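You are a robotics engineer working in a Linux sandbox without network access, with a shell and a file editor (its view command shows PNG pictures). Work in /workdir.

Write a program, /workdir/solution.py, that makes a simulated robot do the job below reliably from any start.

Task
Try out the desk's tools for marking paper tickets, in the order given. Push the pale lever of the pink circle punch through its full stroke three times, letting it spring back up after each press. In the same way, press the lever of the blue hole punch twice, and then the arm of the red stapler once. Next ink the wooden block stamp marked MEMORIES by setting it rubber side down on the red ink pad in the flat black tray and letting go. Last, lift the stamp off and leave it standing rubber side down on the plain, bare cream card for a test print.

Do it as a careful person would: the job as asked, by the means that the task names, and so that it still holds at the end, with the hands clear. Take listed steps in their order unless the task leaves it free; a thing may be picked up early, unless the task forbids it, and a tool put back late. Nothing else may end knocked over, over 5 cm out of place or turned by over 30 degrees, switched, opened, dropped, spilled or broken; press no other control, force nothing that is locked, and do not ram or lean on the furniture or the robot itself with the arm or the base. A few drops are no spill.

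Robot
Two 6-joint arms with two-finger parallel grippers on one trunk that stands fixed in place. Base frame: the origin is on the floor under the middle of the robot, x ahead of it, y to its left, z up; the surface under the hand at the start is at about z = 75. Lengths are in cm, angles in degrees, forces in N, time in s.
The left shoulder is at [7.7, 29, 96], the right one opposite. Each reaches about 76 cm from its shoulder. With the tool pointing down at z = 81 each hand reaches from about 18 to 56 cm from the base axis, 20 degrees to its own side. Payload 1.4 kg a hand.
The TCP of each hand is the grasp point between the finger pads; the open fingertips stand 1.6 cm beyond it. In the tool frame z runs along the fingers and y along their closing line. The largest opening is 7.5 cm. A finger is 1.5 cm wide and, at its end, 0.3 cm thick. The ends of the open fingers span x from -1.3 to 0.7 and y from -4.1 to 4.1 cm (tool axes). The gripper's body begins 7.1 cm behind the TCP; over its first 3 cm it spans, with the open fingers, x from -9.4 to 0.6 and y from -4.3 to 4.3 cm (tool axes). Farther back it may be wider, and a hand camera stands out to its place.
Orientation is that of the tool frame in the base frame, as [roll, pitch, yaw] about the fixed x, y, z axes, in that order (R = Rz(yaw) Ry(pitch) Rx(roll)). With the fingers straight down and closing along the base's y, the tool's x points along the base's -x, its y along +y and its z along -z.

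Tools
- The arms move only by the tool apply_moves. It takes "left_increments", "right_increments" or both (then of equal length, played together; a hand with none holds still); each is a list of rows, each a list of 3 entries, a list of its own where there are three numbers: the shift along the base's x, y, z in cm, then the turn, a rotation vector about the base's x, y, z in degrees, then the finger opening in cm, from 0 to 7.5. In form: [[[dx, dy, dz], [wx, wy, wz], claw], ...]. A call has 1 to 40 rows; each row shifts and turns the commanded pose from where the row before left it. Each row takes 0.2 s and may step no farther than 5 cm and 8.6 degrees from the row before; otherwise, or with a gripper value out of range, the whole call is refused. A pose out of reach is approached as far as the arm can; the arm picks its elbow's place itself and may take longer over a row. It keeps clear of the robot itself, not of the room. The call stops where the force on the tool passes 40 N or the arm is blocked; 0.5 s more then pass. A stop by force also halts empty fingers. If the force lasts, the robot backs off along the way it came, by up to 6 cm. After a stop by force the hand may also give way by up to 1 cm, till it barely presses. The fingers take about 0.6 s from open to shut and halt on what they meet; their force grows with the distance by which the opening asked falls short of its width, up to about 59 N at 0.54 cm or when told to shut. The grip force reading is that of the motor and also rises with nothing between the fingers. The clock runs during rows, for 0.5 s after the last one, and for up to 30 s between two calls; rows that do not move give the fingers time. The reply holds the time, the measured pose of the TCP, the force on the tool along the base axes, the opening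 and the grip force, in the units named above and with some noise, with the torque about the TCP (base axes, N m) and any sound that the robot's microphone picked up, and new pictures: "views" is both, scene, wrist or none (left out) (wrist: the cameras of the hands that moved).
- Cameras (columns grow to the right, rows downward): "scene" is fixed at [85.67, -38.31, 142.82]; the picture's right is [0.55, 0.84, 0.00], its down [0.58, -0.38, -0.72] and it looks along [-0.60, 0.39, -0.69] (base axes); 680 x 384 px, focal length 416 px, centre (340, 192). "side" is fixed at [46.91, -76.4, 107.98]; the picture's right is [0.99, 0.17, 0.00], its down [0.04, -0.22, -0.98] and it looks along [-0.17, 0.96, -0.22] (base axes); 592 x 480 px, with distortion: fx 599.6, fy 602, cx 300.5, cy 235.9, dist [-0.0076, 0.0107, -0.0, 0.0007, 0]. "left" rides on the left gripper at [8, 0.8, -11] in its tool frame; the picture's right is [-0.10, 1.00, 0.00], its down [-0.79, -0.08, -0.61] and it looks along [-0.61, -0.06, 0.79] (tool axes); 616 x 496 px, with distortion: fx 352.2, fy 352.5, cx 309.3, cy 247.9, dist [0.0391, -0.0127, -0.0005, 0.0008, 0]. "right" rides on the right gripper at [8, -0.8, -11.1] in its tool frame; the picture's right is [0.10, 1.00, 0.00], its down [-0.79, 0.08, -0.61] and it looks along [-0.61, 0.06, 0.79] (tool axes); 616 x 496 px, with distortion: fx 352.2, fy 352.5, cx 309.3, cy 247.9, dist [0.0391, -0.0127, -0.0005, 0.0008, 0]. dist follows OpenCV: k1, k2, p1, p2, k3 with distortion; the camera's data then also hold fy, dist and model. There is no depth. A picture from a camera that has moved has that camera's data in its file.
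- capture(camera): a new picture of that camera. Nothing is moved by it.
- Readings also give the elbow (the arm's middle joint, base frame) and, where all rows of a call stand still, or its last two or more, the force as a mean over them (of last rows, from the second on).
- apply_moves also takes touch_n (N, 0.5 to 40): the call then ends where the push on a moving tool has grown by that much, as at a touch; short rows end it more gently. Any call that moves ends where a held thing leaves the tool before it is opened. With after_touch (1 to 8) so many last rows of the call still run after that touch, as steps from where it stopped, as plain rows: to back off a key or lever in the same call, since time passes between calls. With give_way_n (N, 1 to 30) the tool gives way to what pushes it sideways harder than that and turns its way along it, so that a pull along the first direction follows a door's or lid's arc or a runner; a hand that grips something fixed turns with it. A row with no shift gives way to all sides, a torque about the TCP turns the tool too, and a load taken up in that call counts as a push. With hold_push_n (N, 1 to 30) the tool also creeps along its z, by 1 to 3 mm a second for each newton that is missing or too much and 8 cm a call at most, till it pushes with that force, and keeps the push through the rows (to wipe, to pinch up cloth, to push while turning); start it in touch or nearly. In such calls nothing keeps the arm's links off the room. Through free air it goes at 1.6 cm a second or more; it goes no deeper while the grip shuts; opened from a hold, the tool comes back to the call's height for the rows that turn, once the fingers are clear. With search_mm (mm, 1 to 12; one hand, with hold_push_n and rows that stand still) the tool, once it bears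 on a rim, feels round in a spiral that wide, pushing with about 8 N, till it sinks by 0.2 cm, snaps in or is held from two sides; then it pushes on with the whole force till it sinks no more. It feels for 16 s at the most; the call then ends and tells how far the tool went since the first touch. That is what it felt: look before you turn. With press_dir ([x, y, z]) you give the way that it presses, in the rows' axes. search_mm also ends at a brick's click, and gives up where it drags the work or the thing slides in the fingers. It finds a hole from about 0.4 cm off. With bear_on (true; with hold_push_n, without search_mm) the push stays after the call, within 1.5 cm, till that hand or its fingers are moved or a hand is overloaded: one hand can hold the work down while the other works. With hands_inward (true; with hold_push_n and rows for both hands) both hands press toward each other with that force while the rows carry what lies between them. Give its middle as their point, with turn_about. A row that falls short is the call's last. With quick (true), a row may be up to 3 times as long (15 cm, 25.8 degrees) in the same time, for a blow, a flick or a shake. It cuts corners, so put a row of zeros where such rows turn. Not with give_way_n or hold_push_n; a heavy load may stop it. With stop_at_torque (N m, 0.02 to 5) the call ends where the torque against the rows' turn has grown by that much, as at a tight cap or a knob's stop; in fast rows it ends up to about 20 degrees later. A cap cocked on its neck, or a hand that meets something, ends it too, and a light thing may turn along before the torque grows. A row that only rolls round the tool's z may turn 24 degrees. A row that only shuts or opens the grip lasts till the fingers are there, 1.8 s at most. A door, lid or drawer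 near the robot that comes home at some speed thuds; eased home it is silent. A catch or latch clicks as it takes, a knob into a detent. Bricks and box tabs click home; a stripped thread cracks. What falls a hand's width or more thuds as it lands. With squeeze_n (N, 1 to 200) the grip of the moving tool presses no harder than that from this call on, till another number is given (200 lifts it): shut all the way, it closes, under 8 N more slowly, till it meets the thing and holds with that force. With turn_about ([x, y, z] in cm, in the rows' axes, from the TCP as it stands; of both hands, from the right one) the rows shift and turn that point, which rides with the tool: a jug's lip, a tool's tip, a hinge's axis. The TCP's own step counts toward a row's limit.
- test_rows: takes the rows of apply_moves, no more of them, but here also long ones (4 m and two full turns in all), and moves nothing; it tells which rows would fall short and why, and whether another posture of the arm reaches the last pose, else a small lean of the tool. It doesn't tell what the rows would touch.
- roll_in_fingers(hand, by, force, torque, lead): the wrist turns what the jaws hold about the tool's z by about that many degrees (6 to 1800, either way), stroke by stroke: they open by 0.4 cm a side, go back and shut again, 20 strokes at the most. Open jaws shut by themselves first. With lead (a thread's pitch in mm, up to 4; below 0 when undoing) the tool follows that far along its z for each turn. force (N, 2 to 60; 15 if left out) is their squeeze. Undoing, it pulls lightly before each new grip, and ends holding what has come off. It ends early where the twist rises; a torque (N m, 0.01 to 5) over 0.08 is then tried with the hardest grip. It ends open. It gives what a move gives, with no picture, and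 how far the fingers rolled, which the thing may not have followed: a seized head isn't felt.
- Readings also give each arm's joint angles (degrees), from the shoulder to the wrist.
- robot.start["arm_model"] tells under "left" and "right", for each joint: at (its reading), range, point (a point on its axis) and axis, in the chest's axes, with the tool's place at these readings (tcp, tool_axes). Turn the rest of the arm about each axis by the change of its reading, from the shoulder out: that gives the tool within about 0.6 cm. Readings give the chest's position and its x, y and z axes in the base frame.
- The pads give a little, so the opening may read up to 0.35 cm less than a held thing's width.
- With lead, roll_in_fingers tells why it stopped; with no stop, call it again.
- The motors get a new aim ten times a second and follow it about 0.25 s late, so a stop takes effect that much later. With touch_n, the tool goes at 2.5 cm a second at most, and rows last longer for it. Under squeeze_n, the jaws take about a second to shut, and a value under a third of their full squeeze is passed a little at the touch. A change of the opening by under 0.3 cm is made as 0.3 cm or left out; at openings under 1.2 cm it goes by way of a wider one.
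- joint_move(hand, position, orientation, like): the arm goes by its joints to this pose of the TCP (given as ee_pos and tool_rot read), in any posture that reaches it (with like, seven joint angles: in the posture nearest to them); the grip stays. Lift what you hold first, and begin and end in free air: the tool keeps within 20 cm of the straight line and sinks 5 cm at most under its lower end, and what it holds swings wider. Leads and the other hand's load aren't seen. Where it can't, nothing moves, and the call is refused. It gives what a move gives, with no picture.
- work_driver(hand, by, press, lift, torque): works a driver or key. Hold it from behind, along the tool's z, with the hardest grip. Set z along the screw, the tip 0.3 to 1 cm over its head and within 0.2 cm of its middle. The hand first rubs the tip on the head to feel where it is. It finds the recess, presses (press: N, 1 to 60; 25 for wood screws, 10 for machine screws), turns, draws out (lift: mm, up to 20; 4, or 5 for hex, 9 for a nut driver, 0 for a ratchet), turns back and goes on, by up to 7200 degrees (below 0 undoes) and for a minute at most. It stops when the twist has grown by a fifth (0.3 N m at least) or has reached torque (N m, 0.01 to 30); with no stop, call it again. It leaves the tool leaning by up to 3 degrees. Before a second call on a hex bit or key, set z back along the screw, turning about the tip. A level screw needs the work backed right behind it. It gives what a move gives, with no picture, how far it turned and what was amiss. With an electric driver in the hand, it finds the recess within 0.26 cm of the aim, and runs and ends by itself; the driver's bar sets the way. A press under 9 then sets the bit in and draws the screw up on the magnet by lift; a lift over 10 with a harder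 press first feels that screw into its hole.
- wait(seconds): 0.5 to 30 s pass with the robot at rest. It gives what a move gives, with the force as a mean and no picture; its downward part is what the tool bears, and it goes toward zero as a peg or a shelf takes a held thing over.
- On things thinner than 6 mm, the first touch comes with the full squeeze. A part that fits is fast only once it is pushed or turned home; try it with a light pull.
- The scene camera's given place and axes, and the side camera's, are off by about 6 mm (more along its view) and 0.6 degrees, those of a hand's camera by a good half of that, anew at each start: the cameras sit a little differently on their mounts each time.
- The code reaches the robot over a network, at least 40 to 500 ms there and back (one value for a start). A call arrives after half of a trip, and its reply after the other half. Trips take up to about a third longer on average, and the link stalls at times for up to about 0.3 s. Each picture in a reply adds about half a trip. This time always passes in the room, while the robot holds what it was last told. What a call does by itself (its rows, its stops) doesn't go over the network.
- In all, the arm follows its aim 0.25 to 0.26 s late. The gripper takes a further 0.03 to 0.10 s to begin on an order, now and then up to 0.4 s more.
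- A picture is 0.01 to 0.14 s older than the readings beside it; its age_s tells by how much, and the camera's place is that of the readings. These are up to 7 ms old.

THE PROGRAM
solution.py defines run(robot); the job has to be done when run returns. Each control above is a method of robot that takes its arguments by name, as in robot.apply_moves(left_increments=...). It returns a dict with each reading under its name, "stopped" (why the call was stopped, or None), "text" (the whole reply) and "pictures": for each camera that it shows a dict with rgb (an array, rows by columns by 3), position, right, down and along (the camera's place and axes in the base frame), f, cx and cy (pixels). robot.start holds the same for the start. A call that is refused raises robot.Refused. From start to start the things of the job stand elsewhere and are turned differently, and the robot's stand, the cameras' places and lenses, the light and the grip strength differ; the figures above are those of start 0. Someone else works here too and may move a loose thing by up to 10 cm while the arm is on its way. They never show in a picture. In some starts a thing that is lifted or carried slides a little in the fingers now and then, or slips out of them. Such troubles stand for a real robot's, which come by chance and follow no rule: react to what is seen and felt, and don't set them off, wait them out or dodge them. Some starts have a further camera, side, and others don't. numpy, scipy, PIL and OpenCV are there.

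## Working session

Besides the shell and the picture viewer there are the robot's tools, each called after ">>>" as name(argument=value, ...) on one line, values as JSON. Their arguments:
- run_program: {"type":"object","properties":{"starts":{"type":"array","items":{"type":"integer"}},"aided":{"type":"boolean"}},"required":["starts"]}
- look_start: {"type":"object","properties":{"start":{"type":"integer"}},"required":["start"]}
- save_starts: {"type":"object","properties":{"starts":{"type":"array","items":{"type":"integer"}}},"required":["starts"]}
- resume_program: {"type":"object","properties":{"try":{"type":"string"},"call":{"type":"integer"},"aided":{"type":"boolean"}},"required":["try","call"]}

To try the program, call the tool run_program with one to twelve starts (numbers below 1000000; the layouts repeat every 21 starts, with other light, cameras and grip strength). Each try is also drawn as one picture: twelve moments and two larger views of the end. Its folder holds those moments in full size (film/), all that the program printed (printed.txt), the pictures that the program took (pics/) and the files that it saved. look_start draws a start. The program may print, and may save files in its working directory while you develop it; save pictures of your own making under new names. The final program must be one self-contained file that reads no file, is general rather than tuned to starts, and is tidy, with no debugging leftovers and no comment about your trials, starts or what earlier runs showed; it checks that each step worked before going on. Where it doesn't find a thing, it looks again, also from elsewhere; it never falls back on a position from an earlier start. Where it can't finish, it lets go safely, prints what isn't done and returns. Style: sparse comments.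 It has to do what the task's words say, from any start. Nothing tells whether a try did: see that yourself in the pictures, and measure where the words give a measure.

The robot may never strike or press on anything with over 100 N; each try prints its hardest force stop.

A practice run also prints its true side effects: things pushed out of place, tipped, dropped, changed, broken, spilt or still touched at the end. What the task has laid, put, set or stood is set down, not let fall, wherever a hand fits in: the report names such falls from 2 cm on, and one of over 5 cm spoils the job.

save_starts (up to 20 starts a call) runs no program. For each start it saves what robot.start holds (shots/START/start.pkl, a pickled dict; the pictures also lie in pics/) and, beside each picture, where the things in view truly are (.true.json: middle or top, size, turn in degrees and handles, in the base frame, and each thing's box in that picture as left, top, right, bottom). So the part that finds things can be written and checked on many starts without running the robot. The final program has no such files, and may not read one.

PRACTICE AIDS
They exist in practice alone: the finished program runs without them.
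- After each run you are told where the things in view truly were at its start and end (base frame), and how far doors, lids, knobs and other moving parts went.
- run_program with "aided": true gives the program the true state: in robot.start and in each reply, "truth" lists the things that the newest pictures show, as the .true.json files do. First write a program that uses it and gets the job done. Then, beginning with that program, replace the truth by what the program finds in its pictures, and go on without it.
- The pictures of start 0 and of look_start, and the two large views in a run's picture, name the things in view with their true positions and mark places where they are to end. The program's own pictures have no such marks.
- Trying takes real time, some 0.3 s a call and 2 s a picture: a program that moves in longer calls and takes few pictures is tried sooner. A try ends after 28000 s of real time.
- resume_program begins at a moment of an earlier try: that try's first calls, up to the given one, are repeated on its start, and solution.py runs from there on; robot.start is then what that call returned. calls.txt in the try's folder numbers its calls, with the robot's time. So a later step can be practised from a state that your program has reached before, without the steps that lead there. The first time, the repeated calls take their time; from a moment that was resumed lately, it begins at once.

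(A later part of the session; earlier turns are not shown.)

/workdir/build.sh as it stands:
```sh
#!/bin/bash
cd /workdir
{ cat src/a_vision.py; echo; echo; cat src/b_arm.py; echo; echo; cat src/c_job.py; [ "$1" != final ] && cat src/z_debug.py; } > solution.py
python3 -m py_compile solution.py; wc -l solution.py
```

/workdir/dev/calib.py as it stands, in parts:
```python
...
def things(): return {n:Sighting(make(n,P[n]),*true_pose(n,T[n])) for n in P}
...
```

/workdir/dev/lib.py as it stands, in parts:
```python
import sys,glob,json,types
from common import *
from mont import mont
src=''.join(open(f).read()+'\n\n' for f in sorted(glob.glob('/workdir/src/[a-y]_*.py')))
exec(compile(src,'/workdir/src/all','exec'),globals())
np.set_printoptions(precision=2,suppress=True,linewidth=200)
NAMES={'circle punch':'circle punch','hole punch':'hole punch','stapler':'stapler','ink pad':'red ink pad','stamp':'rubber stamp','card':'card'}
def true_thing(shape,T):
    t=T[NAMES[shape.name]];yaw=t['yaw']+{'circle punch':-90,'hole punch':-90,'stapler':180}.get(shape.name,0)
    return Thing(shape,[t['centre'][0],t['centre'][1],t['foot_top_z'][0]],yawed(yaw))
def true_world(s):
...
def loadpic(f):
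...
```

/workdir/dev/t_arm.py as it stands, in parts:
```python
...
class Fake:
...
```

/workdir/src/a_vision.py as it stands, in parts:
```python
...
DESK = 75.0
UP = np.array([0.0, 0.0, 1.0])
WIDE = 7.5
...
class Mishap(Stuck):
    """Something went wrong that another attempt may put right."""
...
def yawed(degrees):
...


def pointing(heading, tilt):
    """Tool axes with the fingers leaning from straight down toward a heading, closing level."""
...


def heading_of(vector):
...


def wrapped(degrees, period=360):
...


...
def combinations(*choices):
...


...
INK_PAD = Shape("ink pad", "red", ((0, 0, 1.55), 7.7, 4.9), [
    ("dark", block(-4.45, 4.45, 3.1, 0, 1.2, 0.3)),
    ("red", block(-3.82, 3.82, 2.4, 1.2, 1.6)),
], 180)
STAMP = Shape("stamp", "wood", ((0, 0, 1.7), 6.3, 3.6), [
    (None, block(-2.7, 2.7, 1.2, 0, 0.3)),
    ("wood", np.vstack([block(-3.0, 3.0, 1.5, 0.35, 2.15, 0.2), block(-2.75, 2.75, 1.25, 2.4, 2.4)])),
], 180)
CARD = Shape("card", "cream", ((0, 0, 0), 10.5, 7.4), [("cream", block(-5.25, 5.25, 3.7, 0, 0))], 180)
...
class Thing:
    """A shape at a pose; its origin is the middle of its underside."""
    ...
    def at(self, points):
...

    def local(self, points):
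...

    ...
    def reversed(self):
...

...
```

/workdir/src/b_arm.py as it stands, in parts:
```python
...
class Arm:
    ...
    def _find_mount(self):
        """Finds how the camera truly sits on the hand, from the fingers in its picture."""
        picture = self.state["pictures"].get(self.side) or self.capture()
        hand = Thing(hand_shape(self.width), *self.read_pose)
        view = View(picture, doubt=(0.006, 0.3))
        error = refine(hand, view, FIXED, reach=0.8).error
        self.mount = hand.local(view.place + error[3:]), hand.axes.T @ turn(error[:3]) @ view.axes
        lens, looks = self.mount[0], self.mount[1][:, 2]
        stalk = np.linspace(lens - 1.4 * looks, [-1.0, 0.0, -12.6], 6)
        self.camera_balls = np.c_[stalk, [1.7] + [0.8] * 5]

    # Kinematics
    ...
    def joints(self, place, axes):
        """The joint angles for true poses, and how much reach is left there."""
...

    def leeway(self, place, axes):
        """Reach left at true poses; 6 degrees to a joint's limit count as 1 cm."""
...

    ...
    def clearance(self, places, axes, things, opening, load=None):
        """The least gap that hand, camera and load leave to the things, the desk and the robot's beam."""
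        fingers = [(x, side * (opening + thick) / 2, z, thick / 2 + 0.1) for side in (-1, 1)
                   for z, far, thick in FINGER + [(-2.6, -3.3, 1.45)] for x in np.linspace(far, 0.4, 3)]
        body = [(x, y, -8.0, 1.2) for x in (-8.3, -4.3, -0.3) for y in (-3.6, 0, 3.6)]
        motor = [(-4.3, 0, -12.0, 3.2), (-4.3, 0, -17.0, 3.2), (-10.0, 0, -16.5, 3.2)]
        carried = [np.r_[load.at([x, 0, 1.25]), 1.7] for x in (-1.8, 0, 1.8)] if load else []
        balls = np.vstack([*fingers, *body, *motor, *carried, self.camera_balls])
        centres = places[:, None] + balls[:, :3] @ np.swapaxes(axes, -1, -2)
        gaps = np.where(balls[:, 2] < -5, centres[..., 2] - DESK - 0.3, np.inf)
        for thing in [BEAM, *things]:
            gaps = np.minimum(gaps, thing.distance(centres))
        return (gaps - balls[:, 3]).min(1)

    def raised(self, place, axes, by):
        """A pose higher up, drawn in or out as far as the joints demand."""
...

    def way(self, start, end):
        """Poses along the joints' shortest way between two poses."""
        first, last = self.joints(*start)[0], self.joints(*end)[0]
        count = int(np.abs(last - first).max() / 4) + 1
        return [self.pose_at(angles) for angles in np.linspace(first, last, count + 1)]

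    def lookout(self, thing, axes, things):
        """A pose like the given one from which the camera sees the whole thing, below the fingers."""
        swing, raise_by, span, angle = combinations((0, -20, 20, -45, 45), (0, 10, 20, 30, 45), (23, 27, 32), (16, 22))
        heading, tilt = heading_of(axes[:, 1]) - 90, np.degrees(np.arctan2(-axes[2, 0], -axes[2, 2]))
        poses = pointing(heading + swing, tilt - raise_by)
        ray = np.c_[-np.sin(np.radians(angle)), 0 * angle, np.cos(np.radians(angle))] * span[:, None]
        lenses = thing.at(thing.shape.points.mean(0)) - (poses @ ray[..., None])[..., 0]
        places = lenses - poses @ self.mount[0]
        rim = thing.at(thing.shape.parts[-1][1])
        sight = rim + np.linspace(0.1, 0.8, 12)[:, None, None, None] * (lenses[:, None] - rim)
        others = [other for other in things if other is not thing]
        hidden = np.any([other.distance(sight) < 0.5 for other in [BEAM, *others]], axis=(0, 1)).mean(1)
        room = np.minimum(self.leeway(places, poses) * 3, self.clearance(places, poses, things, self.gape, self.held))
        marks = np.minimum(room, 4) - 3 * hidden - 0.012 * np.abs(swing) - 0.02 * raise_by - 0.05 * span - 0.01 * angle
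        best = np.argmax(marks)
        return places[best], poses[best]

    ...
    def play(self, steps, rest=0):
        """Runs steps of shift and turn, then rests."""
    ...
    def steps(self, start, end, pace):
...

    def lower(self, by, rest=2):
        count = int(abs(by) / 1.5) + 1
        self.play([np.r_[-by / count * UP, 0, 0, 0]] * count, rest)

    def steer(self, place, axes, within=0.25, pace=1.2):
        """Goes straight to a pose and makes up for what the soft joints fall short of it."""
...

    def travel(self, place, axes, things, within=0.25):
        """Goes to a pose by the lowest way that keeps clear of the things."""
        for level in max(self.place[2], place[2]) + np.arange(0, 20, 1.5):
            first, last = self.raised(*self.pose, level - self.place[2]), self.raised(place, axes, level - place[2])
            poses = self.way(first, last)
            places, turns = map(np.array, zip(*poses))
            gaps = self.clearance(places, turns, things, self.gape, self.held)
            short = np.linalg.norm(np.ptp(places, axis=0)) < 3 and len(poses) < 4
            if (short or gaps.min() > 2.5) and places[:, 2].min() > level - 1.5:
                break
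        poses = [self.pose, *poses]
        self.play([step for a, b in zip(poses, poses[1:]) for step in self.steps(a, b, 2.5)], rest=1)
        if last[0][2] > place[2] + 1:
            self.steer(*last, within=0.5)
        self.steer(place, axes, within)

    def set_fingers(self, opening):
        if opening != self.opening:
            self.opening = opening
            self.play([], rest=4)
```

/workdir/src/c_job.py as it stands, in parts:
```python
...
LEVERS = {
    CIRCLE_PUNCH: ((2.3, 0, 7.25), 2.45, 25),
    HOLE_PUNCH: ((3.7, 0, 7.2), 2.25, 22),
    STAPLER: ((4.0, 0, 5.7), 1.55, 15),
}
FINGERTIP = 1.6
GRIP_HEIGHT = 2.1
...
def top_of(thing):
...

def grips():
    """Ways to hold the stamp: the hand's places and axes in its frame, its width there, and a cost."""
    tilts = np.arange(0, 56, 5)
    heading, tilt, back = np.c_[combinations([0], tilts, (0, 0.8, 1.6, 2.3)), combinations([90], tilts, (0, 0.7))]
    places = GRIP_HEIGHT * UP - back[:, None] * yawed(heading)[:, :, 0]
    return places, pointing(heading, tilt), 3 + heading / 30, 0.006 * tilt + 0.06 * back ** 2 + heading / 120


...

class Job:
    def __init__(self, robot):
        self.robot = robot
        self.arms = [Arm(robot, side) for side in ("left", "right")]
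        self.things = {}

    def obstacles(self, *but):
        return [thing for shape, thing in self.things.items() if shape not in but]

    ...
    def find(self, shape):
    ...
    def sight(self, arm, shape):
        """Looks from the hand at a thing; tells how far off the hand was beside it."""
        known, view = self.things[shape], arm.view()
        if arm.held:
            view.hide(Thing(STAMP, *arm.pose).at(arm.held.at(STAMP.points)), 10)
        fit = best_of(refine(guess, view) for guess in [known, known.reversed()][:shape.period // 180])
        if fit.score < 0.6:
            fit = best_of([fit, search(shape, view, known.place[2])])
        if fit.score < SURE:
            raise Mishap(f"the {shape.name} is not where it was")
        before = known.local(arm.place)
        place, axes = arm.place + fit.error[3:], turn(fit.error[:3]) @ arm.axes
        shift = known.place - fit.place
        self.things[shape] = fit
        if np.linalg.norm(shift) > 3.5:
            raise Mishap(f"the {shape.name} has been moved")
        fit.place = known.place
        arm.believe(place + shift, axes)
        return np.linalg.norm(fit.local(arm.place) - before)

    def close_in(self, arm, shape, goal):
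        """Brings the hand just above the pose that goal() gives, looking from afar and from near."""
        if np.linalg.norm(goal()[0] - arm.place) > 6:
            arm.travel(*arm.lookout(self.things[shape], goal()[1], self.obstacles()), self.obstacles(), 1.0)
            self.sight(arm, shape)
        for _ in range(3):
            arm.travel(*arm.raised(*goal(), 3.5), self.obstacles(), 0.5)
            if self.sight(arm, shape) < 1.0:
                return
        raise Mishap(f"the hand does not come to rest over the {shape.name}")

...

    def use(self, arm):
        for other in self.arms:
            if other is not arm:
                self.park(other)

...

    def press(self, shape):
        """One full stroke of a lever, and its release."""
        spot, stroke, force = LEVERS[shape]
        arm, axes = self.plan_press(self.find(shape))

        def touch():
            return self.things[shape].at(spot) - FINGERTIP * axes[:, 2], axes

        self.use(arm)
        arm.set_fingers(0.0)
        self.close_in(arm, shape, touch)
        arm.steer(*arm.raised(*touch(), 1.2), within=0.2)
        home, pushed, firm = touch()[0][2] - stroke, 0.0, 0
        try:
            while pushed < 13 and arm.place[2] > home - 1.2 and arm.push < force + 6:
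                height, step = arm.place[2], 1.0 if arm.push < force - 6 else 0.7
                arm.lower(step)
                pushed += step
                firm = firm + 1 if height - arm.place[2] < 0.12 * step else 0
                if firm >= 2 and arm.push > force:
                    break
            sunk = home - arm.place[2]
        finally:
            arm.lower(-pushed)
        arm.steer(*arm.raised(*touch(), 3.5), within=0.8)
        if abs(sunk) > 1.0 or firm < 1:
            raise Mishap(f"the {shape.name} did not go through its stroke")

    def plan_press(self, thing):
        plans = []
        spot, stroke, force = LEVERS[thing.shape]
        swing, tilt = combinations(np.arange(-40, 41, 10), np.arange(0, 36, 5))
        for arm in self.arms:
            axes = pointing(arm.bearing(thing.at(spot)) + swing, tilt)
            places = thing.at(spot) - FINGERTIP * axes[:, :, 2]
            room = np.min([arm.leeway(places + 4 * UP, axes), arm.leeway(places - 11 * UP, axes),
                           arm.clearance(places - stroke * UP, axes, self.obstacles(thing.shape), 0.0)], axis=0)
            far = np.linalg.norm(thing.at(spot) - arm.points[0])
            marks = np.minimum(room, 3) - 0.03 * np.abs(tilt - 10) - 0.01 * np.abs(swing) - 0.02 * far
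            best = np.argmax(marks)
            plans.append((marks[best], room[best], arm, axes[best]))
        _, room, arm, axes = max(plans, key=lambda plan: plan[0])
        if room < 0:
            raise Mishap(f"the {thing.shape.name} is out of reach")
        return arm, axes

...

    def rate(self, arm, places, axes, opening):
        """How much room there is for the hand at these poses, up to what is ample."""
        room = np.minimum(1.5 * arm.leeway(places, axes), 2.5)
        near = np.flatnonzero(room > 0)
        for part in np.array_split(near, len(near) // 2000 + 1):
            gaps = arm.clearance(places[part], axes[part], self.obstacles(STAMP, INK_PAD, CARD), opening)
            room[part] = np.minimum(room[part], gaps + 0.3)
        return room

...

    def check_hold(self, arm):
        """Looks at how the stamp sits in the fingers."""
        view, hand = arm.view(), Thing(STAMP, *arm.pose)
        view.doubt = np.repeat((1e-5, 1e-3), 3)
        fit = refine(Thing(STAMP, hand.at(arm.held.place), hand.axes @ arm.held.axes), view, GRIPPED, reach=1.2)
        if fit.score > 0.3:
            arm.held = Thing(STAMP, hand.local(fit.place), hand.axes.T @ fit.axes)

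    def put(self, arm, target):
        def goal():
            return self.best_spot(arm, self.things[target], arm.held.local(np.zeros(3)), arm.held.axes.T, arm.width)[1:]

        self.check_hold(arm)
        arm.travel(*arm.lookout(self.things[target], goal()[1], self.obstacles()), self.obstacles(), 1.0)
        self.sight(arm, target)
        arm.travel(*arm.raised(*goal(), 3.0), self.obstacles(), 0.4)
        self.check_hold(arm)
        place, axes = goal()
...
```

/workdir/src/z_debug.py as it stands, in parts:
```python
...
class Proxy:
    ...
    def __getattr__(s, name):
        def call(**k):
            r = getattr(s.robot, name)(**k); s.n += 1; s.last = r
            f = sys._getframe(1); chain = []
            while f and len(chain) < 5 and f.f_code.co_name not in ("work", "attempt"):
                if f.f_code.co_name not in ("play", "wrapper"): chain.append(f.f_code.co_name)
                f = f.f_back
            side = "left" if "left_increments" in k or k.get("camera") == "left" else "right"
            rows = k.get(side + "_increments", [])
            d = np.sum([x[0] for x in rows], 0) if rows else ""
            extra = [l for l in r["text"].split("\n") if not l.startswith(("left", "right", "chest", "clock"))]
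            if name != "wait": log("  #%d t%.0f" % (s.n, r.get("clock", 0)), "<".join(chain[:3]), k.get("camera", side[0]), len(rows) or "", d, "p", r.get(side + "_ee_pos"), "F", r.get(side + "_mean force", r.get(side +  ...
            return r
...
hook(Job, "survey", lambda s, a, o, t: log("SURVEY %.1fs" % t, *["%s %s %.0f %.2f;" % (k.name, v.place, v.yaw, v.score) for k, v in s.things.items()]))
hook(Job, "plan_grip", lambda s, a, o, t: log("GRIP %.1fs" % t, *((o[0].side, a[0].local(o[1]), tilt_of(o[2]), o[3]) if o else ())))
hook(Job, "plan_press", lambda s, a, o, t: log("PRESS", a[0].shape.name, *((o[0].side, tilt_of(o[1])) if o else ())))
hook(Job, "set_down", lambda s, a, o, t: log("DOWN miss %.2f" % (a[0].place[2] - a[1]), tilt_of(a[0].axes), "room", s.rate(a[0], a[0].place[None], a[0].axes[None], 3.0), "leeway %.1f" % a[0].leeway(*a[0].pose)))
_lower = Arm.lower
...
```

```bash
cd /workdir; python3 - <<'EOF'
p='src/b_arm.py';s=open(p).read()
s=s.replace('''        lens, looks = self.mount[0], self.mount[1][:, 2]
        stalk = np.linspace(lens - 1.4 * looks, [-1.0, 0.0, -12.6], 6)
        self.camera_balls = np.c_[stalk, [1.7] + [0.8] * 5]
''','''        case = combinations((-0.6, 0.6), (-0.6, 0.6), (-0.5, -1.9)).T @ self.mount[1].T + self.mount[0]
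        stalk = np.linspace(case.mean(0), [-1.0, 0.0, -12.6], 6)[1:]
        self.camera_balls = np.r_[np.c_[case, [0.6] * 8], np.c_[stalk, [0.8] * 5]]
''')
s=s.replace("centres[..., 2] - DESK - 0.3, np.inf)","centres[..., 2] - DESK, np.inf)")
i=s.index('    def way(');j=s.index('    def lookout')
s=s[:i]+'''    def way(self, start, end, level):
        """Poses between two others on one level, turning as the joints' shortest way does."""
        first, last = (self.joints(*self.raised(*pose, level - pose[0][2]))[0] for pose in (start, end))
        poses = map(self.pose_at, np.linspace(first, last, int(np.abs(last - first).max() / 4) + 2))
        return [self.raised(*pose, level - pose[0][2]) for pose in poses]

'''+s[j:]
i=s.index('    def travel(');j=s.index('    def set_fingers')
s=s[:i]+'''    def travel(self, place, axes, things, within=0.25):
        """Goes to a pose by the lowest way that keeps clear of the things."""
        for level in max(self.place[2], place[2]) + np.arange(0, 20, 1.5):
            poses = self.way(self.pose, (place, axes), level)
            places, turns = map(np.array, zip(*poses))
            short = np.linalg.norm(np.ptp(places, axis=0)) < 3 and len(poses) < 4
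            if short or self.clearance(places, turns, things, self.gape, self.held).min() > 2.5:
                break
        poses = [self.pose, *poses]
        self.play([step for a, b in zip(poses, poses[1:]) for step in self.steps(a, b, 2.5)], rest=1)
        if level > place[2] + 1:
            self.steer(*poses[-1], within=1.0)
        self.steer(place, axes, within)

'''+s[j:]
s=s.replace("(23, 27, 32), (16, 22))","(23, 27, 32), (20, 24))")
s=s.replace('''    def lower(self, by, rest=2):
        count = int(abs(by) / 1.5) + 1
        self.play([np.r_[-by / count * UP, 0, 0, 0]] * count, rest)
''','''    def lower(self, by, pace=1.5):
        count = int(abs(by) / pace) + 1
        self.play([np.r_[-by / count * UP, 0, 0, 0]] * count, rest=2)
''')
open(p,'w').write(s)

p='src/c_job.py';s=open(p).read()
i=s.index('def grips()');j=s.index('class Job')
s=s[:i]+'''def risk(room):
    """A cost that grows steeply as the room to spare runs out."""
    return np.exp(-np.maximum(room, -5) / 0.7)


def grips():
    """Ways to hold the stamp: the hand's places and axes in its frame, its width there, and a cost."""
    tilts = np.arange(0, 56, 5)
    heading, tilt, back = np.c_[combinations([0], tilts, (0, 0.8, 1.5, 2.1)), combinations([90], tilts, (0, 0.7))]
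    places = GRIP_HEIGHT * UP - back[:, None] * yawed(heading)[:, :, 0]
    return places, pointing(heading, tilt), 3 + heading / 30, 0.002 * tilt + 0.04 * back ** 2 + heading / 300


def spots_on(target):
    """Poses in which the stamp stands wholly on the card or the pad, and a cost for each."""
    _, length, width = target.shape.patch
    yaw, x, y = combinations(np.arange(0, 360, 7.5), np.arange(-2, 2.1, 0.5), np.arange(-1.5, 1.6, 0.5))
    along, across = np.abs([np.cos(np.radians(yaw)), np.sin(np.radians(yaw))])
    rim = np.minimum(length / 2 - np.abs(x) - 2.7 * along - 1.2 * across,
                     width / 2 - np.abs(y) - 2.7 * across - 1.2 * along)
    good = (rim >= 0.5) & (np.hypot(x, y) < 2.1)
    places = target.at(np.c_[x, y, 0 * x][good]) * [1, 1, 0] + top_of(target) * UP
    return places, yawed(target.yaw + yaw[good]), (0.05 * (x ** 2 + y ** 2) + 0.7 * risk(rim))[good]


'''+s[j:]
i=s.index('    def close_in(');j=s.index('    def use(')
s=s[:i]+'''    def look_from_afar(self, arm, shape, axes):
        self.use(arm)
        arm.travel(*arm.lookout(self.things[shape], axes, self.obstacles()), self.obstacles(), 1.0)
        self.sight(arm, shape)

    def close_in(self, arm, shape, goal):
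        """Brings the hand just above the pose that goal() gives, till a look from there agrees."""
        for _ in range(3):
            arm.travel(*arm.raised(*goal(), 3.5), self.obstacles(), 0.5)
            if self.sight(arm, shape) < 1.0:
                return
        raise Mishap(f"the hand does not come to rest over the {shape.name}")

    def park(self, arm):
        place, axes = arm.points[0] * [1, 1.15, 0] + [22, 0, 98], pointing(0, 0)
        if np.linalg.norm(place - arm.place) > 4:
            arm.travel(place, axes, self.obstacles(), 2.0)

'''+s[j:]
i=s.index('    def press(');j=s.index('    def plan_press(')
s=s[:i]+'''    def press(self, shape):
        """One full stroke of a lever, and its release."""
        spot, stroke, force = LEVERS[shape]
        arm, axes = self.plan_press(self.find(shape))

        def touch():
            return self.things[shape].at(spot) - FINGERTIP * axes[:, 2], axes

        arm.set_fingers(0.0)
        if np.linalg.norm(touch()[0] - arm.place) > 6:
            self.look_from_afar(arm, shape, axes)
        self.close_in(arm, shape, touch)
        arm.steer(*arm.raised(*touch(), 1.2), within=0.2)
        through = self.stroke(arm, touch()[0][2] - stroke, force)
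        arm.steer(*arm.raised(*touch(), 3.5), within=0.8)
        if not through:
            raise Mishap(f"the {shape.name} did not go through its stroke")

    def stroke(self, arm, home, force):
        """Pushes down till the lever lies firm, and lets go; tells whether that was at the stroke's end."""
        pushed, firm = 0.0, 0
        while pushed < 13 and arm.place[2] > home - 1.2 and arm.push < force + 6:
            height, push = arm.place[2], arm.push
            step = 1.0 if push < 13 else 0.7
            try:
                arm.lower(step, pace=0.5 if push < 10 else 0.15)
            except Mishap:
                # As the paper gives way, the lever may strike its stop hard enough to halt the arm.
                return push > 12 and abs(height - home) < 1.2
            pushed += step
            firm = firm + 1 if height - arm.place[2] < 0.12 * step else 0
            if firm >= 2 and arm.push > force:
                break
        sunk = home - arm.place[2]
        arm.lower(-pushed)
        return abs(sunk) < 1.0 and firm > 0

'''+s[j:]
i=s.index('    def rate(');j=s.index('    def check_hold(')
s=s[:i]+'''    def hazard(self, arm, places, axes, opening):
        """The cost of too little reach or room for the hand at these poses."""
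        cost = 2 * risk(arm.leeway(places, axes))
        within = np.flatnonzero(cost < 2.5)
        for part in np.array_split(within, len(within) // 2000 + 1):
            cost[part] += risk(arm.clearance(places[part], axes[part], self.obstacles(STAMP, INK_PAD, CARD), opening))
        return cost

    def best_spot(self, arm, target, place, axes, width):
        """Where to set the stamp with the hand at this pose in its frame: a cost, and the hand's pose."""
        spots, turns, cost = spots_on(self.things[target])
        places, poses = spots + turns @ place, turns @ axes
        cost = cost + self.hazard(arm, places, poses, width + 1)
        best = np.argmin(cost)
        return cost[best], places[best], poses[best]

    def plan_grip(self, arms, target):
        """The arm and the grip that best suit both where the stamp is and where it is to go."""
        stamp, best = self.find(STAMP), (3.0,)
        self.find(target)
        places, axes, widths, costs = grips()
        for arm, way in itertools.product(arms, (stamp, stamp.reversed())):
            for k in np.flatnonzero(arm.leeway(way.at(places), way.axes @ axes) > 0):
                place, pose = way.at(places[k]), way.axes @ axes[k]
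                cost = costs[k] + self.hazard(arm, place[None], pose[None], widths[k] + 1.5)[0]
                if cost < best[0]:
                    cost += self.best_spot(arm, target, places[k], axes[k], widths[k])[0]
                if cost < best[0]:
                    best = cost, arm, place, pose, widths[k]
        if len(best) == 1:
            raise Mishap(f"no hand can take the stamp to the {target.name}")
        return best

    def widest(self, arm, place, axes, width):
        """The widest opening that keeps the fingers clear of what stands round the stamp."""
        openings = np.linspace(WIDE, width + 1.2, 6)
        costs = [self.hazard(arm, place[None], axes[None], opening)[0] for opening in openings]
        return openings[np.argmin(costs + risk((openings - width) / 2))]

    def pick(self, target):
        _, arm, place, axes, width = self.plan_grip(self.arms, target)
        arm.set_fingers(WIDE)
        self.look_from_afar(arm, STAMP, axes)
        _, arm, place, axes, width = self.plan_grip([arm], target)
        planned = self.things[STAMP]

        def grasp():
            now = self.things[STAMP]
            return now.at(planned.local(place)), now.axes @ planned.axes.T @ axes

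        arm.set_fingers(self.widest(arm, place, axes, width))
        self.close_in(arm, STAMP, grasp)
        arm.steer(*arm.raised(*grasp(), 2.2), within=0.3)
        arm.steer(*grasp(), within=0.25, pace=0.7)
        arm.set_fingers(0.0)
        if abs(arm.width - width + 0.1) > 0.5:
            arm.set_fingers(self.widest(arm, *arm.pose, width))
            arm.steer(*arm.raised(*arm.pose, 5), within=1.0)
            raise Mishap("the fingers missed the stamp")
        hand, stamp = Thing(STAMP, *grasp()), self.things.pop(STAMP)
        arm.held = Thing(STAMP, hand.local(stamp.place), hand.axes.T @ stamp.axes)
        arm.steer(*arm.raised(*arm.pose, 3.0), within=1.0)
        return arm

'''+s[j:]
s=s.replace('''            return self.best_spot(arm, self.things[target], arm.held.local(np.zeros(3)), arm.held.axes.T, arm.width)[1:]

        self.check_hold(arm)
        arm.travel(*arm.lookout(self.things[target], goal()[1], self.obstacles()), self.obstacles(), 1.0)
        self.sight(arm, target)
        arm.travel(*arm.raised(*goal(), 3.0), self.obstacles(), 0.4)
''','''            return self.best_spot(arm, target, arm.held.local(np.zeros(3)), arm.held.axes.T, arm.width)[1:]

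        self.check_hold(arm)
        self.look_from_afar(arm, target, goal()[1])
        self.close_in(arm, target, goal)
''')
s=s.replace('''        before = known.local(arm.place)
''','''        if shape.period == 180 and fit.axes[:, 0] @ known.axes[:, 0] < 0:
            fit.axes = fit.reversed().axes
        before = known.local(arm.place)
''')
open(p,'w').write(s)

p='src/z_debug.py';s=open(p).read()
s=s.replace('''*((o[0].side, a[0].local(o[1]), tilt_of(o[2]), o[3]) if o else ())''','''*(("cost %.2f" % o[0], o[1].side, s.things[STAMP].local(o[2]), tilt_of(o[3]), o[4]) if o else ())''')
s=s.replace('''"room", s.rate(a[0], a[0].place[None], a[0].axes[None], 3.0),''','''"room", a[0].clearance(a[0].place[None], a[0].axes[None], s.obstacles(STAMP, INK_PAD, CARD), 3.0),''')
s=s.replace('''r["stopped"] or "", " ".join(extra)[:200]''','''" ".join(extra)[:260]''')
open(p,'w').write(s)
EOF
./build.sh
cd dev; cat > t_plan.py <<'EOF'
from lib import *
from t_arm import Fake
import time
def tilt_of(axes): return "h %4.0f t %2.0f" % (wrapped(heading_of(axes[:, 1]) - 90), np.degrees(np.arctan2(-axes[2, 0], -axes[2, 2])))
def one(s):
    j=Job(Fake(s));j.things=true_world(s);out=[]
    for tg in (INK_PAD,CARD):
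        st=j.things[STAMP];c,a,p,ax,w=j.plan_grip(j.arms,tg);lp,lax=st.local(p),st.axes.T@ax
        ob=j.obstacles(STAMP,INK_PAD,CARD)
        m,p2,ax2=j.best_spot(a,tg,lp,lax,w)
        new=Thing(STAMP,p2-ax2@lax.T@lp,ax2@lax.T);j.things[STAMP]=new
        if tg is CARD or c>0.6: out.append('%.2f %s w%d back %.1f %s cl %.1f lee %.1f -> %s cl %.1f lee %.1f %s %.0f'%(c,a.side[0],w,np.hypot(*lp[:2]),tilt_of(ax),a.clearance(p[None],ax[None],ob,w+1.5)[0],a.leeway(p,ax),tilt_of(ax2),a.clearance(p2[None],ax2[None],ob,w+1)[0],a.leeway(p2,ax2),j.things[tg].local(new.place)[:2],wrapped(new.yaw-j.things[tg].yaw,180)))
    return '%2d '%s+'\n   '.join(out)
if __name__=='__main__':
    from multiprocessing import Pool
    print('\n'.join(Pool(2).map(one,range(21))))
EOF
OMP_NUM_THREADS=1 python3 t_plan.py
```

```text
1029 solution.py
 0 0.62 l w3 back 0.0 h   43 t 45 cl 3.0 lee 8.5 -> h  -46 t 45 cl 1.0 lee 2.1 [ 0.5 -0. ] 45
 1 0.12 l w3 back 0.0 h  -22 t 30 cl 4.7 lee 6.6 -> h  -35 t 30 cl 2.5 lee 3.7 [0. 0.] 0
 2 1.95 l w3 back 0.8 h   81 t 55 cl 0.6 lee 4.1 -> h  -68 t 55 cl 0.5 lee 1.2 [2.  0.5] 0
 3 0.49 l w3 back 1.5 h  -51 t 50 cl 3.5 lee 7.4 -> h  -62 t 50 cl 1.9 lee 2.3 [ 0.5 -0. ] 38
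 4 0.31 l w3 back 0.0 h   13 t 40 cl 1.2 lee 6.4 -> h  -33 t 40 cl 3.3 lee 3.5 [0. 0.] -8
 5 0.61 r w3 back 2.1 h   58 t 50 cl 3.5 lee 2.3 -> h   68 t 50 cl 1.9 lee 4.4 [-0.  0.] -45
 6 0.87 l w3 back 0.8 h   91 t 50 cl 3.4 lee 5.2 -> h  -44 t 50 cl 0.6 lee 2.4 [ 0.5 -0. ] 52
 7 0.23 l w3 back 0.0 h   56 t 45 cl 2.3 lee 7.6 -> h  -59 t 45 cl 1.9 lee 4.1 [0. 0.] -8
 8 0.12 l w3 back 0.0 h   35 t 45 cl 5.0 lee 7.2 -> h  -65 t 45 cl 3.4 lee 4.0 [0. 0.] 0
 9 0.40 l w3 back 1.5 h    7 t 50 cl 3.3 lee 6.3 -> h  -47 t 50 cl 1.7 lee 2.4 [-0.5  0. ] 0
10 0.14 l w3 back 0.0 h   37 t 40 cl 3.0 lee 8.9 -> h  -54 t 40 cl 2.8 lee 3.8 [ 0. -0.] 0
11 0.12 l w3 back 0.0 h  -70 t 40 cl 5.7 lee 5.4 -> h  -20 t 40 cl 3.8 lee 4.3 [0. 0.] -8
12 0.82 l w6 back 0.7 h   -8 t 15 cl 0.8 lee 6.7 -> h  -72 t 15 cl 8.0 lee 5.4 [0. 0.] 0
   0.97 l w6 back 0.7 h  -72 t 45 cl 4.6 lee 1.7 -> h  -36 t 45 cl 2.1 lee 1.6 [-0.5 -0.5] -15
13 0.23 l w3 back 0.0 h  -86 t 35 cl 7.0 lee 2.2 -> h  -42 t 35 cl 5.0 lee 2.8 [0. 0.] 8
14 0.32 l w3 back 0.8 h  -11 t 50 cl 3.5 lee 4.8 -> h  -82 t 50 cl 1.9 lee 2.5 [ 0.5 -0. ] 15
15 1.23 l w3 back 2.1 h  -74 t 50 cl 3.1 lee 6.3 -> h  -64 t 50 cl 0.8 lee 1.3 [1.5 0. ] -60
16 0.13 l w3 back 0.0 h   12 t 40 cl 4.3 lee 7.8 -> h  -56 t 40 cl 4.0 lee 3.9 [0. 0.] 8
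17 0.53 l w3 back 0.0 h  -82 t 50 cl 3.4 lee 3.0 -> h  -41 t 50 cl 1.4 lee 2.2 [1.  0.5] -15
18 0.22 r w3 back 0.0 h   34 t 45 cl 3.1 lee 3.2 -> h   71 t 45 cl 3.1 lee 4.0 [0. 0.] -23
19 0.29 l w3 back 0.0 h  -15 t 40 cl 5.8 lee 5.3 -> h  -34 t 40 cl 1.4 lee 2.7 [0. 0.] -8
20 0.71 l w3 back 2.1 h   20 t 50 cl 3.4 lee 4.8 -> h  -26 t 50 cl 1.8 lee 1.6 [-1.  0.] -22
```

>>> run_program(starts=[2,15,12,6,20,1])

```text
start 2: the program ran to its end; ended at 269 s after 163 calls; force stops 0; side effects: none; picture: runs/010_start2/film.png
truly, at the start (base frame, cm): punch lever middle [44.5, -5.0, 80.8], turned to -14.0 degrees (shut -14.0, open 0.0); hole punch lever middle [43.0, -22.0, 80.8], turned to -0.0 degrees (shut 0.0, open 16.0); stapler arm middle [42.0, 9.9, 79.1], turned to -0.0 degrees (shut 0.0, open 9.0); rubber stamp middle [27.1, 27.2, 76.2], turned -20.0 degrees; red ink pad middle [46.9, 34.2, 75.8], turned 81.0 degrees; card middle [58.3, -17.5, 75.0], turned 112.0 degrees; stapler middle [42.0, 10.0, 76.6], turned -90.0 degrees; punch ram middle [44.0, -5.0, 78.8], slid to 1.22 (shut -0.1, open 1.4); circle punch middle [42.8, -5.0, 77.5], turned -90.0 degrees; card strip middle [41.2, -7.0, 76.2], turned -90.0 degrees; hole punch middle [44.0, -22.0, 76.9], turned -90.0 degrees; card strip middle [58.0, -36.5, 75.0], turned -93.0 degrees; self-adhesive button middle [62.1, 27.5, 75.4], turned -70.0 degrees; short piece of twine middle [64.1, 28.7, 75.3]; heart sticker middle [65.3, 25.0, 75.2], turned -90.0 degrees
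truly, at the end (base frame, cm): punch lever middle [44.6, -5.0, 80.8], turned to -14.0 degrees (shut -14.0, open 0.0); hole punch lever middle [43.0, -22.0, 80.8], turned to -0.0 degrees (shut 0.0, open 16.0); stapler arm middle [42.0, 9.8, 79.1], turned to -0.0 degrees (shut 0.0, open 9.0); rubber stamp middle [47.1, 33.9, 77.8], turned 81.0 degrees; red ink pad middle [46.9, 34.2, 75.8], turned 81.0 degrees; card middle [58.3, -17.5, 75.0], turned 112.0 degrees; hole punch middle [44.1, -22.0, 76.9], turned -90.0 degrees; stapler middle [42.0, 10.0, 76.6], turned -90.0 degrees; card strip middle [41.3, -7.0, 76.2], turned -90.0 degrees; card strip middle [58.0, -36.5, 75.0], turned -93.0 degrees; punch ram middle [44.1, -5.0, 78.8], slid to 1.22 (shut -0.1, open 1.4); circle punch middle [42.9, -5.0, 77.5], turned -90.0 degrees; self-adhesive button middle [62.1, 27.5, 75.4], turned -70.0 degrees; short piece of twine middle [64.1, 28.7, 75.3]; film strip paper middle [59.3, 53.9, 75.0], its own corners [[56.6, 54.8, 75.0], [57.7, 51.6, 75.0], [62.0, 53.1, 75.0], [61.0, 56.3, 75.0]], 100% lying open; black paper offcut middle [56.6, 58.6, 75.0], its own corners [[52.5, 59.2, 75.0], [55.8, 55.1, 75.0], [60.4, 57.5, 75.0], [57.6, 62.7, 75.0]], 100% lying open
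truly, parts that move: punch lever turns from -14 (shut) to 0 (open) degrees: -14 at the start, -14 to 0 on the way, -14 at the end; hole punch lever turns from 0 (shut) to 16 (open) degrees: -0 at the start, -0 to 16 on the way, -0 at the end; stapler arm turns from 0 (shut) to 9 (open) degrees: -0 at the start, -0 to 9 on the way, -0 at the end; punch ram slides from -1 (shut) to 14 (open) mm: 12.2 at the start, -0 to 12.2 on the way, 12.2 at the end
Trying again: no hand can take the stamp to the card.
Trying again: no hand can take the stamp to the card.
Not done: no hand can take the stamp to the card.

start 15: the program ran to its end; ended at 355 s after 223 calls; force stops 1, the hardest at 40 N; side effects: stamp memories tipped; stamp memories on the floor; stamp memories was dropped, not set down; picture: runs/010_start15/film.png
truly, at the start (base frame, cm): punch lever middle [49.5, -10.0, 80.8], turned to -14.0 degrees (shut -14.0, open 0.0); hole punch lever middle [48.0, -27.0, 80.8], turned to -0.0 degrees (shut 0.0, open 16.0); stapler arm middle [47.0, 4.9, 79.1], turned to -0.0 degrees (shut 0.0, open 9.0); rubber stamp middle [36.4, 33.3, 76.2], turned -25.0 degrees; red ink pad middle [51.7, 25.6, 75.8], turned -74.0 degrees; card middle [62.7, -9.3, 75.0], turned 176.0 degrees; stapler middle [47.0, 5.0, 76.6], turned -90.0 degrees; hole punch middle [49.0, -27.0, 76.9], turned -90.0 degrees; punch ram middle [49.0, -10.0, 78.8], slid to 1.22 (shut -0.1, open 1.4); card strip middle [46.2, -12.0, 76.2], turned -90.0 degrees; circle punch middle [47.9, -10.0, 77.5], turned -90.0 degrees; card strip middle [63.0, -41.5, 75.0], turned -93.0 degrees; self-adhesive button middle [67.1, 22.5, 75.4], turned -70.0 degrees
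truly, at the end (base frame, cm): punch lever middle [49.8, -12.2, 80.8], turned to -14.0 degrees (shut -14.0, open 0.0); hole punch lever middle [48.0, -27.0, 80.8], turned to -0.0 degrees (shut 0.0, open 16.0); stapler arm middle [46.6, 4.7, 79.1], turned to -0.0 degrees (shut 0.0, open 9.0); red ink pad middle [51.5, 25.5, 75.8], turned -75.0 degrees; card middle [62.9, -9.3, 75.0], turned 178.0 degrees; long piece of twine middle [72.8, 12.0, 75.5]; ticket booth sticker middle [73.3, 6.9, 75.6], turned -90.0 degrees; scrapbook page middle [74.6, 18.0, 75.2], turned -95.0 degrees; heart sticker middle [70.3, 20.0, 75.2], turned -90.0 degrees; self-adhesive button middle [67.1, 22.5, 75.4], turned -70.0 degrees; short piece of twine middle [69.1, 23.7, 75.3]; stapler middle [46.6, 4.8, 76.6], turned -94.0 degrees; star sticker middle [85.3, 25.0, 75.3], turned -90.0 degrees; self-adhesive button middle [72.0, -13.5, 75.3], turned -90.0 degrees; punch ram middle [49.3, -12.2, 78.8], slid to 1.22 (shut -0.1, open 1.4); circle punch middle [48.1, -12.3, 77.5], turned -85.0 degrees
truly, parts that move: punch lever turns from -14 (shut) to 0 (open) degrees: -14 at the start, -14 to 0 on the way, -14 at the end; hole punch lever turns from 0 (shut) to 16 (open) degrees: -0 at the start, -0 to 16 on the way, -0 at the end; stapler arm turns from 0 (shut) to 9 (open) degrees: -0 at the start, -0 to 9 on the way, -0 at the end; punch ram slides from -1 (shut) to 14 (open) mm: 12.2 at the start, -0 to 12.2 on the way, 12.2 at the end
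Trying again: the stamp did not come to rest.
Trying again: the stamp is not where it was.
Not done: the stamp is not where it was.

start 12: the program ran to its end; ended at 364 s after 215 calls; force stops 0; side effects: stamp memories tipped; stamp memories was dropped, not set down; picture: runs/010_start12/film.png
truly, at the start (base frame, cm): punch lever middle [39.5, 0.0, 80.8], turned to -14.0 degrees (shut -14.0, open 0.0); hole punch lever middle [38.0, -17.0, 80.8], turned to -0.0 degrees (shut 0.0, open 16.0); stapler arm middle [37.0, 14.9, 79.1], turned to -0.0 degrees (shut 0.0, open 9.0); rubber stamp middle [31.1, 15.0, 76.2], turned -98.0 degrees; red ink pad middle [33.8, 36.0, 75.8], turned -162.0 degrees; card middle [54.5, -16.4, 75.0], turned -111.0 degrees; stapler middle [37.0, 15.0, 76.6], turned -90.0 degrees; punch ram middle [39.0, 0.0, 78.8], slid to 1.22 (shut -0.1, open 1.4); circle punch middle [37.9, 0.0, 77.5], turned -90.0 degrees; card strip middle [36.2, -2.0, 76.2], turned -90.0 degrees; self-adhesive button middle [57.1, 32.5, 75.4], turned -70.0 degrees; card strip middle [53.0, -31.5, 75.0], turned -93.0 degrees; hole punch middle [39.0, -17.0, 76.9], turned -90.0 degrees; short piece of twine middle [59.1, 33.7, 75.3]; heart sticker middle [60.3, 30.0, 75.2], turned -90.0 degrees; long piece of twine middle [62.8, 21.9, 75.5]
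truly, at the end (base frame, cm): punch lever middle [39.6, 0.0, 80.8], turned to -14.0 degrees (shut -14.0, open 0.0); hole punch lever middle [38.0, -17.0, 80.8], turned to -0.0 degrees (shut 0.0, open 16.0); stapler arm middle [37.0, 14.8, 79.1], turned to -0.0 degrees (shut 0.0, open 9.0); rubber stamp middle [24.1, 29.5, 76.5], turned -139.0 degrees; red ink pad middle [34.0, 36.2, 75.8], turned -163.0 degrees; card middle [54.5, -16.4, 75.0], turned -111.0 degrees; stapler middle [37.0, 15.0, 76.6], turned -90.0 degrees; punch ram middle [39.1, 0.0, 78.8], slid to 1.22 (shut -0.1, open 1.4); circle punch middle [37.9, 0.0, 77.5], turned -90.0 degrees; card strip middle [36.3, -2.0, 76.2], turned -90.0 degrees; self-adhesive button middle [57.1, 32.5, 75.4], turned -70.0 degrees; heart sticker middle [60.3, 30.0, 75.2], turned -90.0 degrees; long piece of twine middle [62.8, 21.9, 75.5]; scrapbook page middle [64.6, 28.0, 75.2], turned -95.0 degrees; ticket booth sticker middle [63.3, 16.9, 75.6], turned -90.0 degrees; film strip paper middle [54.3, 59.0, 75.0], its own corners [[51.6, 59.8, 75.0], [52.7, 56.6, 75.0], [57.0, 58.1, 75.0], [56.0, 61.3, 75.0]], 100% lying open
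truly, parts that move: punch lever turns from -14 (shut) to 0 (open) degrees: -14 at the start, -14 to 0 on the way, -14 at the end; hole punch lever turns from 0 (shut) to 16 (open) degrees: -0 at the start, -0 to 16 on the way, -0 at the end; stapler arm turns from 0 (shut) to 9 (open) degrees: -0 at the start, -0 to 9 on the way, -0 at the end; punch ram slides from -1 (shut) to 14 (open) mm: 12.2 at the start, -0 to 12.2 on the way, 12.2 at the end
Trying again: the left hand did not get to where it was sent.
Trying again: the stamp is not where it was.
Not done: the right hand did not get to where it was sent.

start 6: the program ran to its end; ended at 430 s after 249 calls; force stops 0; side effects: stamp memories tipped; stamp memories on the floor; stamp memories was dropped, not set down; picture: runs/010_start6/film.png
truly, at the start (base frame, cm): punch lever middle [49.5, 0.0, 80.8], turned to -14.0 degrees (shut -14.0, open 0.0); hole punch lever middle [48.0, -17.0, 80.8], turned to -0.0 degrees (shut 0.0, open 16.0); stapler arm middle [47.0, 14.8, 79.1], turned to -0.0 degrees (shut 0.0, open 9.0); rubber stamp middle [30.4, 39.0, 76.2], turned -56.0 degrees; red ink pad middle [49.5, 43.0, 75.8], turned -89.0 degrees; card middle [62.9, -6.1, 75.0], turned 83.0 degrees; stapler middle [47.0, 15.0, 76.6], turned -90.0 degrees; punch ram middle [49.0, 0.0, 78.8], slid to 1.22 (shut -0.1, open 1.4); hole punch middle [49.0, -17.0, 76.9], turned -90.0 degrees; card strip middle [46.2, -2.0, 76.2], turned -90.0 degrees; circle punch middle [47.9, 0.0, 77.5], turned -90.0 degrees; card strip middle [63.0, -31.5, 75.0], turned -93.0 degrees
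truly, at the end (base frame, cm): punch lever middle [50.0, -0.5, 80.8], turned to -14.0 degrees (shut -14.0, open 0.0); hole punch lever middle [48.0, -17.0, 80.8], turned to -0.0 degrees (shut 0.0, open 16.0); stapler arm middle [47.0, 14.8, 79.1], turned to -0.0 degrees (shut 0.0, open 9.0); rubber stamp middle [-31.1, 30.7, 1.5], turned -127.0 degrees; red ink pad middle [49.5, 43.0, 75.8], turned -89.0 degrees; card middle [63.7, -6.6, 75.0], turned 83.0 degrees; ticket booth sticker middle [73.3, 16.9, 75.6], turned -90.0 degrees; long piece of twine middle [72.8, 21.9, 75.5]; scrapbook page middle [74.6, 28.0, 75.2], turned -95.0 degrees; heart sticker middle [70.3, 30.0, 75.2], turned -90.0 degrees; self-adhesive button middle [67.1, 32.5, 75.4], turned -70.0 degrees; short piece of twine middle [69.1, 33.7, 75.3]; stapler middle [47.0, 15.0, 76.6], turned -90.0 degrees; self-adhesive button middle [72.0, -3.5, 75.3], turned -90.0 degrees; punch ram middle [49.4, -0.4, 78.8], slid to 1.22 (shut -0.1, open 1.4); circle punch middle [48.3, -0.3, 77.5], turned -95.0 degrees
truly, parts that move: punch lever turns from -14 (shut) to 0 (open) degrees: -14 at the start, -14 to 0 on the way, -14 at the end; hole punch lever turns from 0 (shut) to 16 (open) degrees: -0 at the start, -0 to 16 on the way, -0 at the end; stapler arm turns from 0 (shut) to 9 (open) degrees: -0 at the start, -0 to 9 on the way, -0 at the end; punch ram slides from -1 (shut) to 14 (open) mm: 12.2 at the start, -0 to 12.2 on the way, 12.2 at the end
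Trying again: the stamp has been moved.
Trying again: the stamp did not come to rest.
Trying again: the stamp is not where it was.
Not done: the stamp is not where it was.

start 20: the program ran to its end; ended at 374 s after 235 calls; force stops 0; side effects: none; picture: runs/010_start20/film.png
truly, at the start (base frame, cm): punch lever middle [49.5, -5.0, 80.8], turned to -14.0 degrees (shut -14.0, open 0.0); hole punch lever middle [48.0, -22.0, 80.8], turned to -0.0 degrees (shut 0.0, open 16.0); stapler arm middle [47.0, 9.8, 79.1], turned to -0.0 degrees (shut 0.0, open 9.0); rubber stamp middle [41.4, 18.8, 76.2], turned 69.0 degrees; red ink pad middle [45.5, 37.6, 75.8], turned 20.0 degrees; card middle [68.9, -2.0, 75.0], turned -4.0 degrees; stapler middle [47.0, 10.0, 76.6], turned -90.0 degrees; punch ram middle [49.0, -5.0, 78.8], slid to 1.22 (shut -0.1, open 1.4); card strip middle [46.2, -7.0, 76.2], turned -90.0 degrees; circle punch middle [47.8, -5.0, 77.5], turned -90.0 degrees; hole punch middle [49.0, -22.0, 76.9], turned -90.0 degrees; card strip middle [63.0, -36.5, 75.0], turned -93.0 degrees
truly, at the end (base frame, cm): punch lever middle [49.6, -5.0, 80.8], turned to -14.0 degrees (shut -14.0, open 0.0); hole punch lever middle [48.0, -22.0, 80.8], turned to -0.0 degrees (shut 0.0, open 16.0); stapler arm middle [47.0, 9.8, 79.1], turned to -0.0 degrees (shut 0.0, open 9.0); rubber stamp middle [69.3, -2.4, 76.3], turned -18.0 degrees; red ink pad middle [45.5, 37.5, 75.8], turned 20.0 degrees; card middle [70.0, -2.6, 75.0], turned -4.0 degrees; hole punch middle [49.1, -22.0, 76.9], turned -90.0 degrees; card strip middle [46.3, -7.0, 76.2], turned -90.0 degrees; stapler middle [47.0, 10.0, 76.6], turned -90.0 degrees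; punch ram middle [49.1, -5.0, 78.8], slid to 1.22 (shut -0.1, open 1.4); card strip middle [63.0, -36.5, 75.0], turned -93.0 degrees; circle punch middle [47.9, -5.0, 77.5], turned -90.0 degrees
truly, parts that move: punch lever turns from -14 (shut) to 0 (open) degrees: -14 at the start, -14 to 0 on the way, -14 at the end; hole punch lever turns from 0 (shut) to 16 (open) degrees: -0 at the start, -0 to 16 on the way, -0 at the end; stapler arm turns from 0 (shut) to 9 (open) degrees: -0 at the start, -0 to 9 on the way, -0 at the end; punch ram slides from -1 (shut) to 14 (open) mm: 12.2 at the start, -0 to 12.2 on the way, 12.2 at the end
Trying again: the hand does not come to rest over the stamp.

start 1: the program ran to its end; ended at 312 s after 198 calls; force stops 1, the hardest at 40 N; side effects: none; picture: runs/010_start1/film.png
truly, at the start (base frame, cm): punch lever middle [39.5, -5.0, 80.8], turned to -14.0 degrees (shut -14.0, open 0.0); hole punch lever middle [38.0, -22.0, 80.8], turned to -0.0 degrees (shut 0.0, open 16.0); stapler arm middle [37.0, 9.9, 79.1], turned to -0.0 degrees (shut 0.0, open 9.0); rubber stamp middle [22.4, 29.9, 76.2], turned -115.0 degrees; red ink pad middle [40.2, 25.1, 75.8], turned 158.0 degrees; card middle [53.6, -3.1, 75.0], turned 145.0 degrees; stapler middle [37.0, 10.0, 76.6], turned -90.0 degrees; hole punch middle [39.0, -22.0, 76.9], turned -90.0 degrees; self-adhesive button middle [57.1, 27.5, 75.4], turned -70.0 degrees; card strip middle [53.0, -36.5, 75.0], turned -93.0 degrees; punch ram middle [39.0, -5.0, 78.8], slid to 1.22 (shut -0.1, open 1.4); short piece of twine middle [59.1, 28.7, 75.3]; circle punch middle [37.9, -5.0, 77.5], turned -90.0 degrees; heart sticker middle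 [60.3, 25.0, 75.2], turned -90.0 degrees; card strip middle [36.2, -7.0, 76.2], turned -90.0 degrees; long piece of twine middle [62.8, 17.0, 75.5]
truly, at the end (base frame, cm): punch lever middle [39.6, -5.0, 80.8], turned to -14.0 degrees (shut -14.0, open 0.0); hole punch lever middle [38.0, -22.0, 80.8], turned to -0.0 degrees (shut 0.0, open 16.0); stapler arm middle [37.0, 9.8, 79.1], turned to -0.0 degrees (shut 0.0, open 9.0); rubber stamp middle [54.6, -3.8, 76.3], turned 146.0 degrees; red ink pad middle [40.1, 25.0, 75.8], turned 158.0 degrees; card middle [53.8, -3.2, 75.0], turned 145.0 degrees; hole punch middle [39.1, -22.0, 76.9], turned -90.0 degrees; card strip middle [53.0, -36.5, 75.0], turned -93.0 degrees; stapler middle [37.0, 10.0, 76.6], turned -90.0 degrees; card strip middle [36.3, -7.0, 76.2], turned -90.0 degrees; punch ram middle [39.1, -5.0, 78.8], slid to 1.22 (shut -0.1, open 1.4); self-adhesive button middle [57.1, 27.5, 75.4], turned -70.0 degrees; circle punch middle [37.9, -5.0, 77.5], turned -90.0 degrees; short piece of twine middle [59.1, 28.7, 75.3]; heart sticker middle [60.3, 25.0, 75.2], turned -90.0 degrees; film strip paper middle [54.3, 54.0, 75.0], its own corners [[51.6, 54.8, 75.0], [52.7, 51.6, 75.0], [57.0, 53.1, 75.0], [56.0, 56.4, 75.0]], 100% lying open
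truly, parts that move: punch lever turns from -14 (shut) to 0 (open) degrees: -14 at the start, -14 to 0 on the way, -14 at the end; hole punch lever turns from 0 (shut) to 16 (open) degrees: -0 at the start, -0 to 16 on the way, -0 at the end; stapler arm turns from 0 (shut) to 9 (open) degrees: -0 at the start, -0 to 9 on the way, -0 at the end; punch ram slides from -1 (shut) to 14 (open) mm: 12.2 at the start, -0 to 12.2 on the way, 12.2 at the end
Trying again: the stamp has been moved.
```

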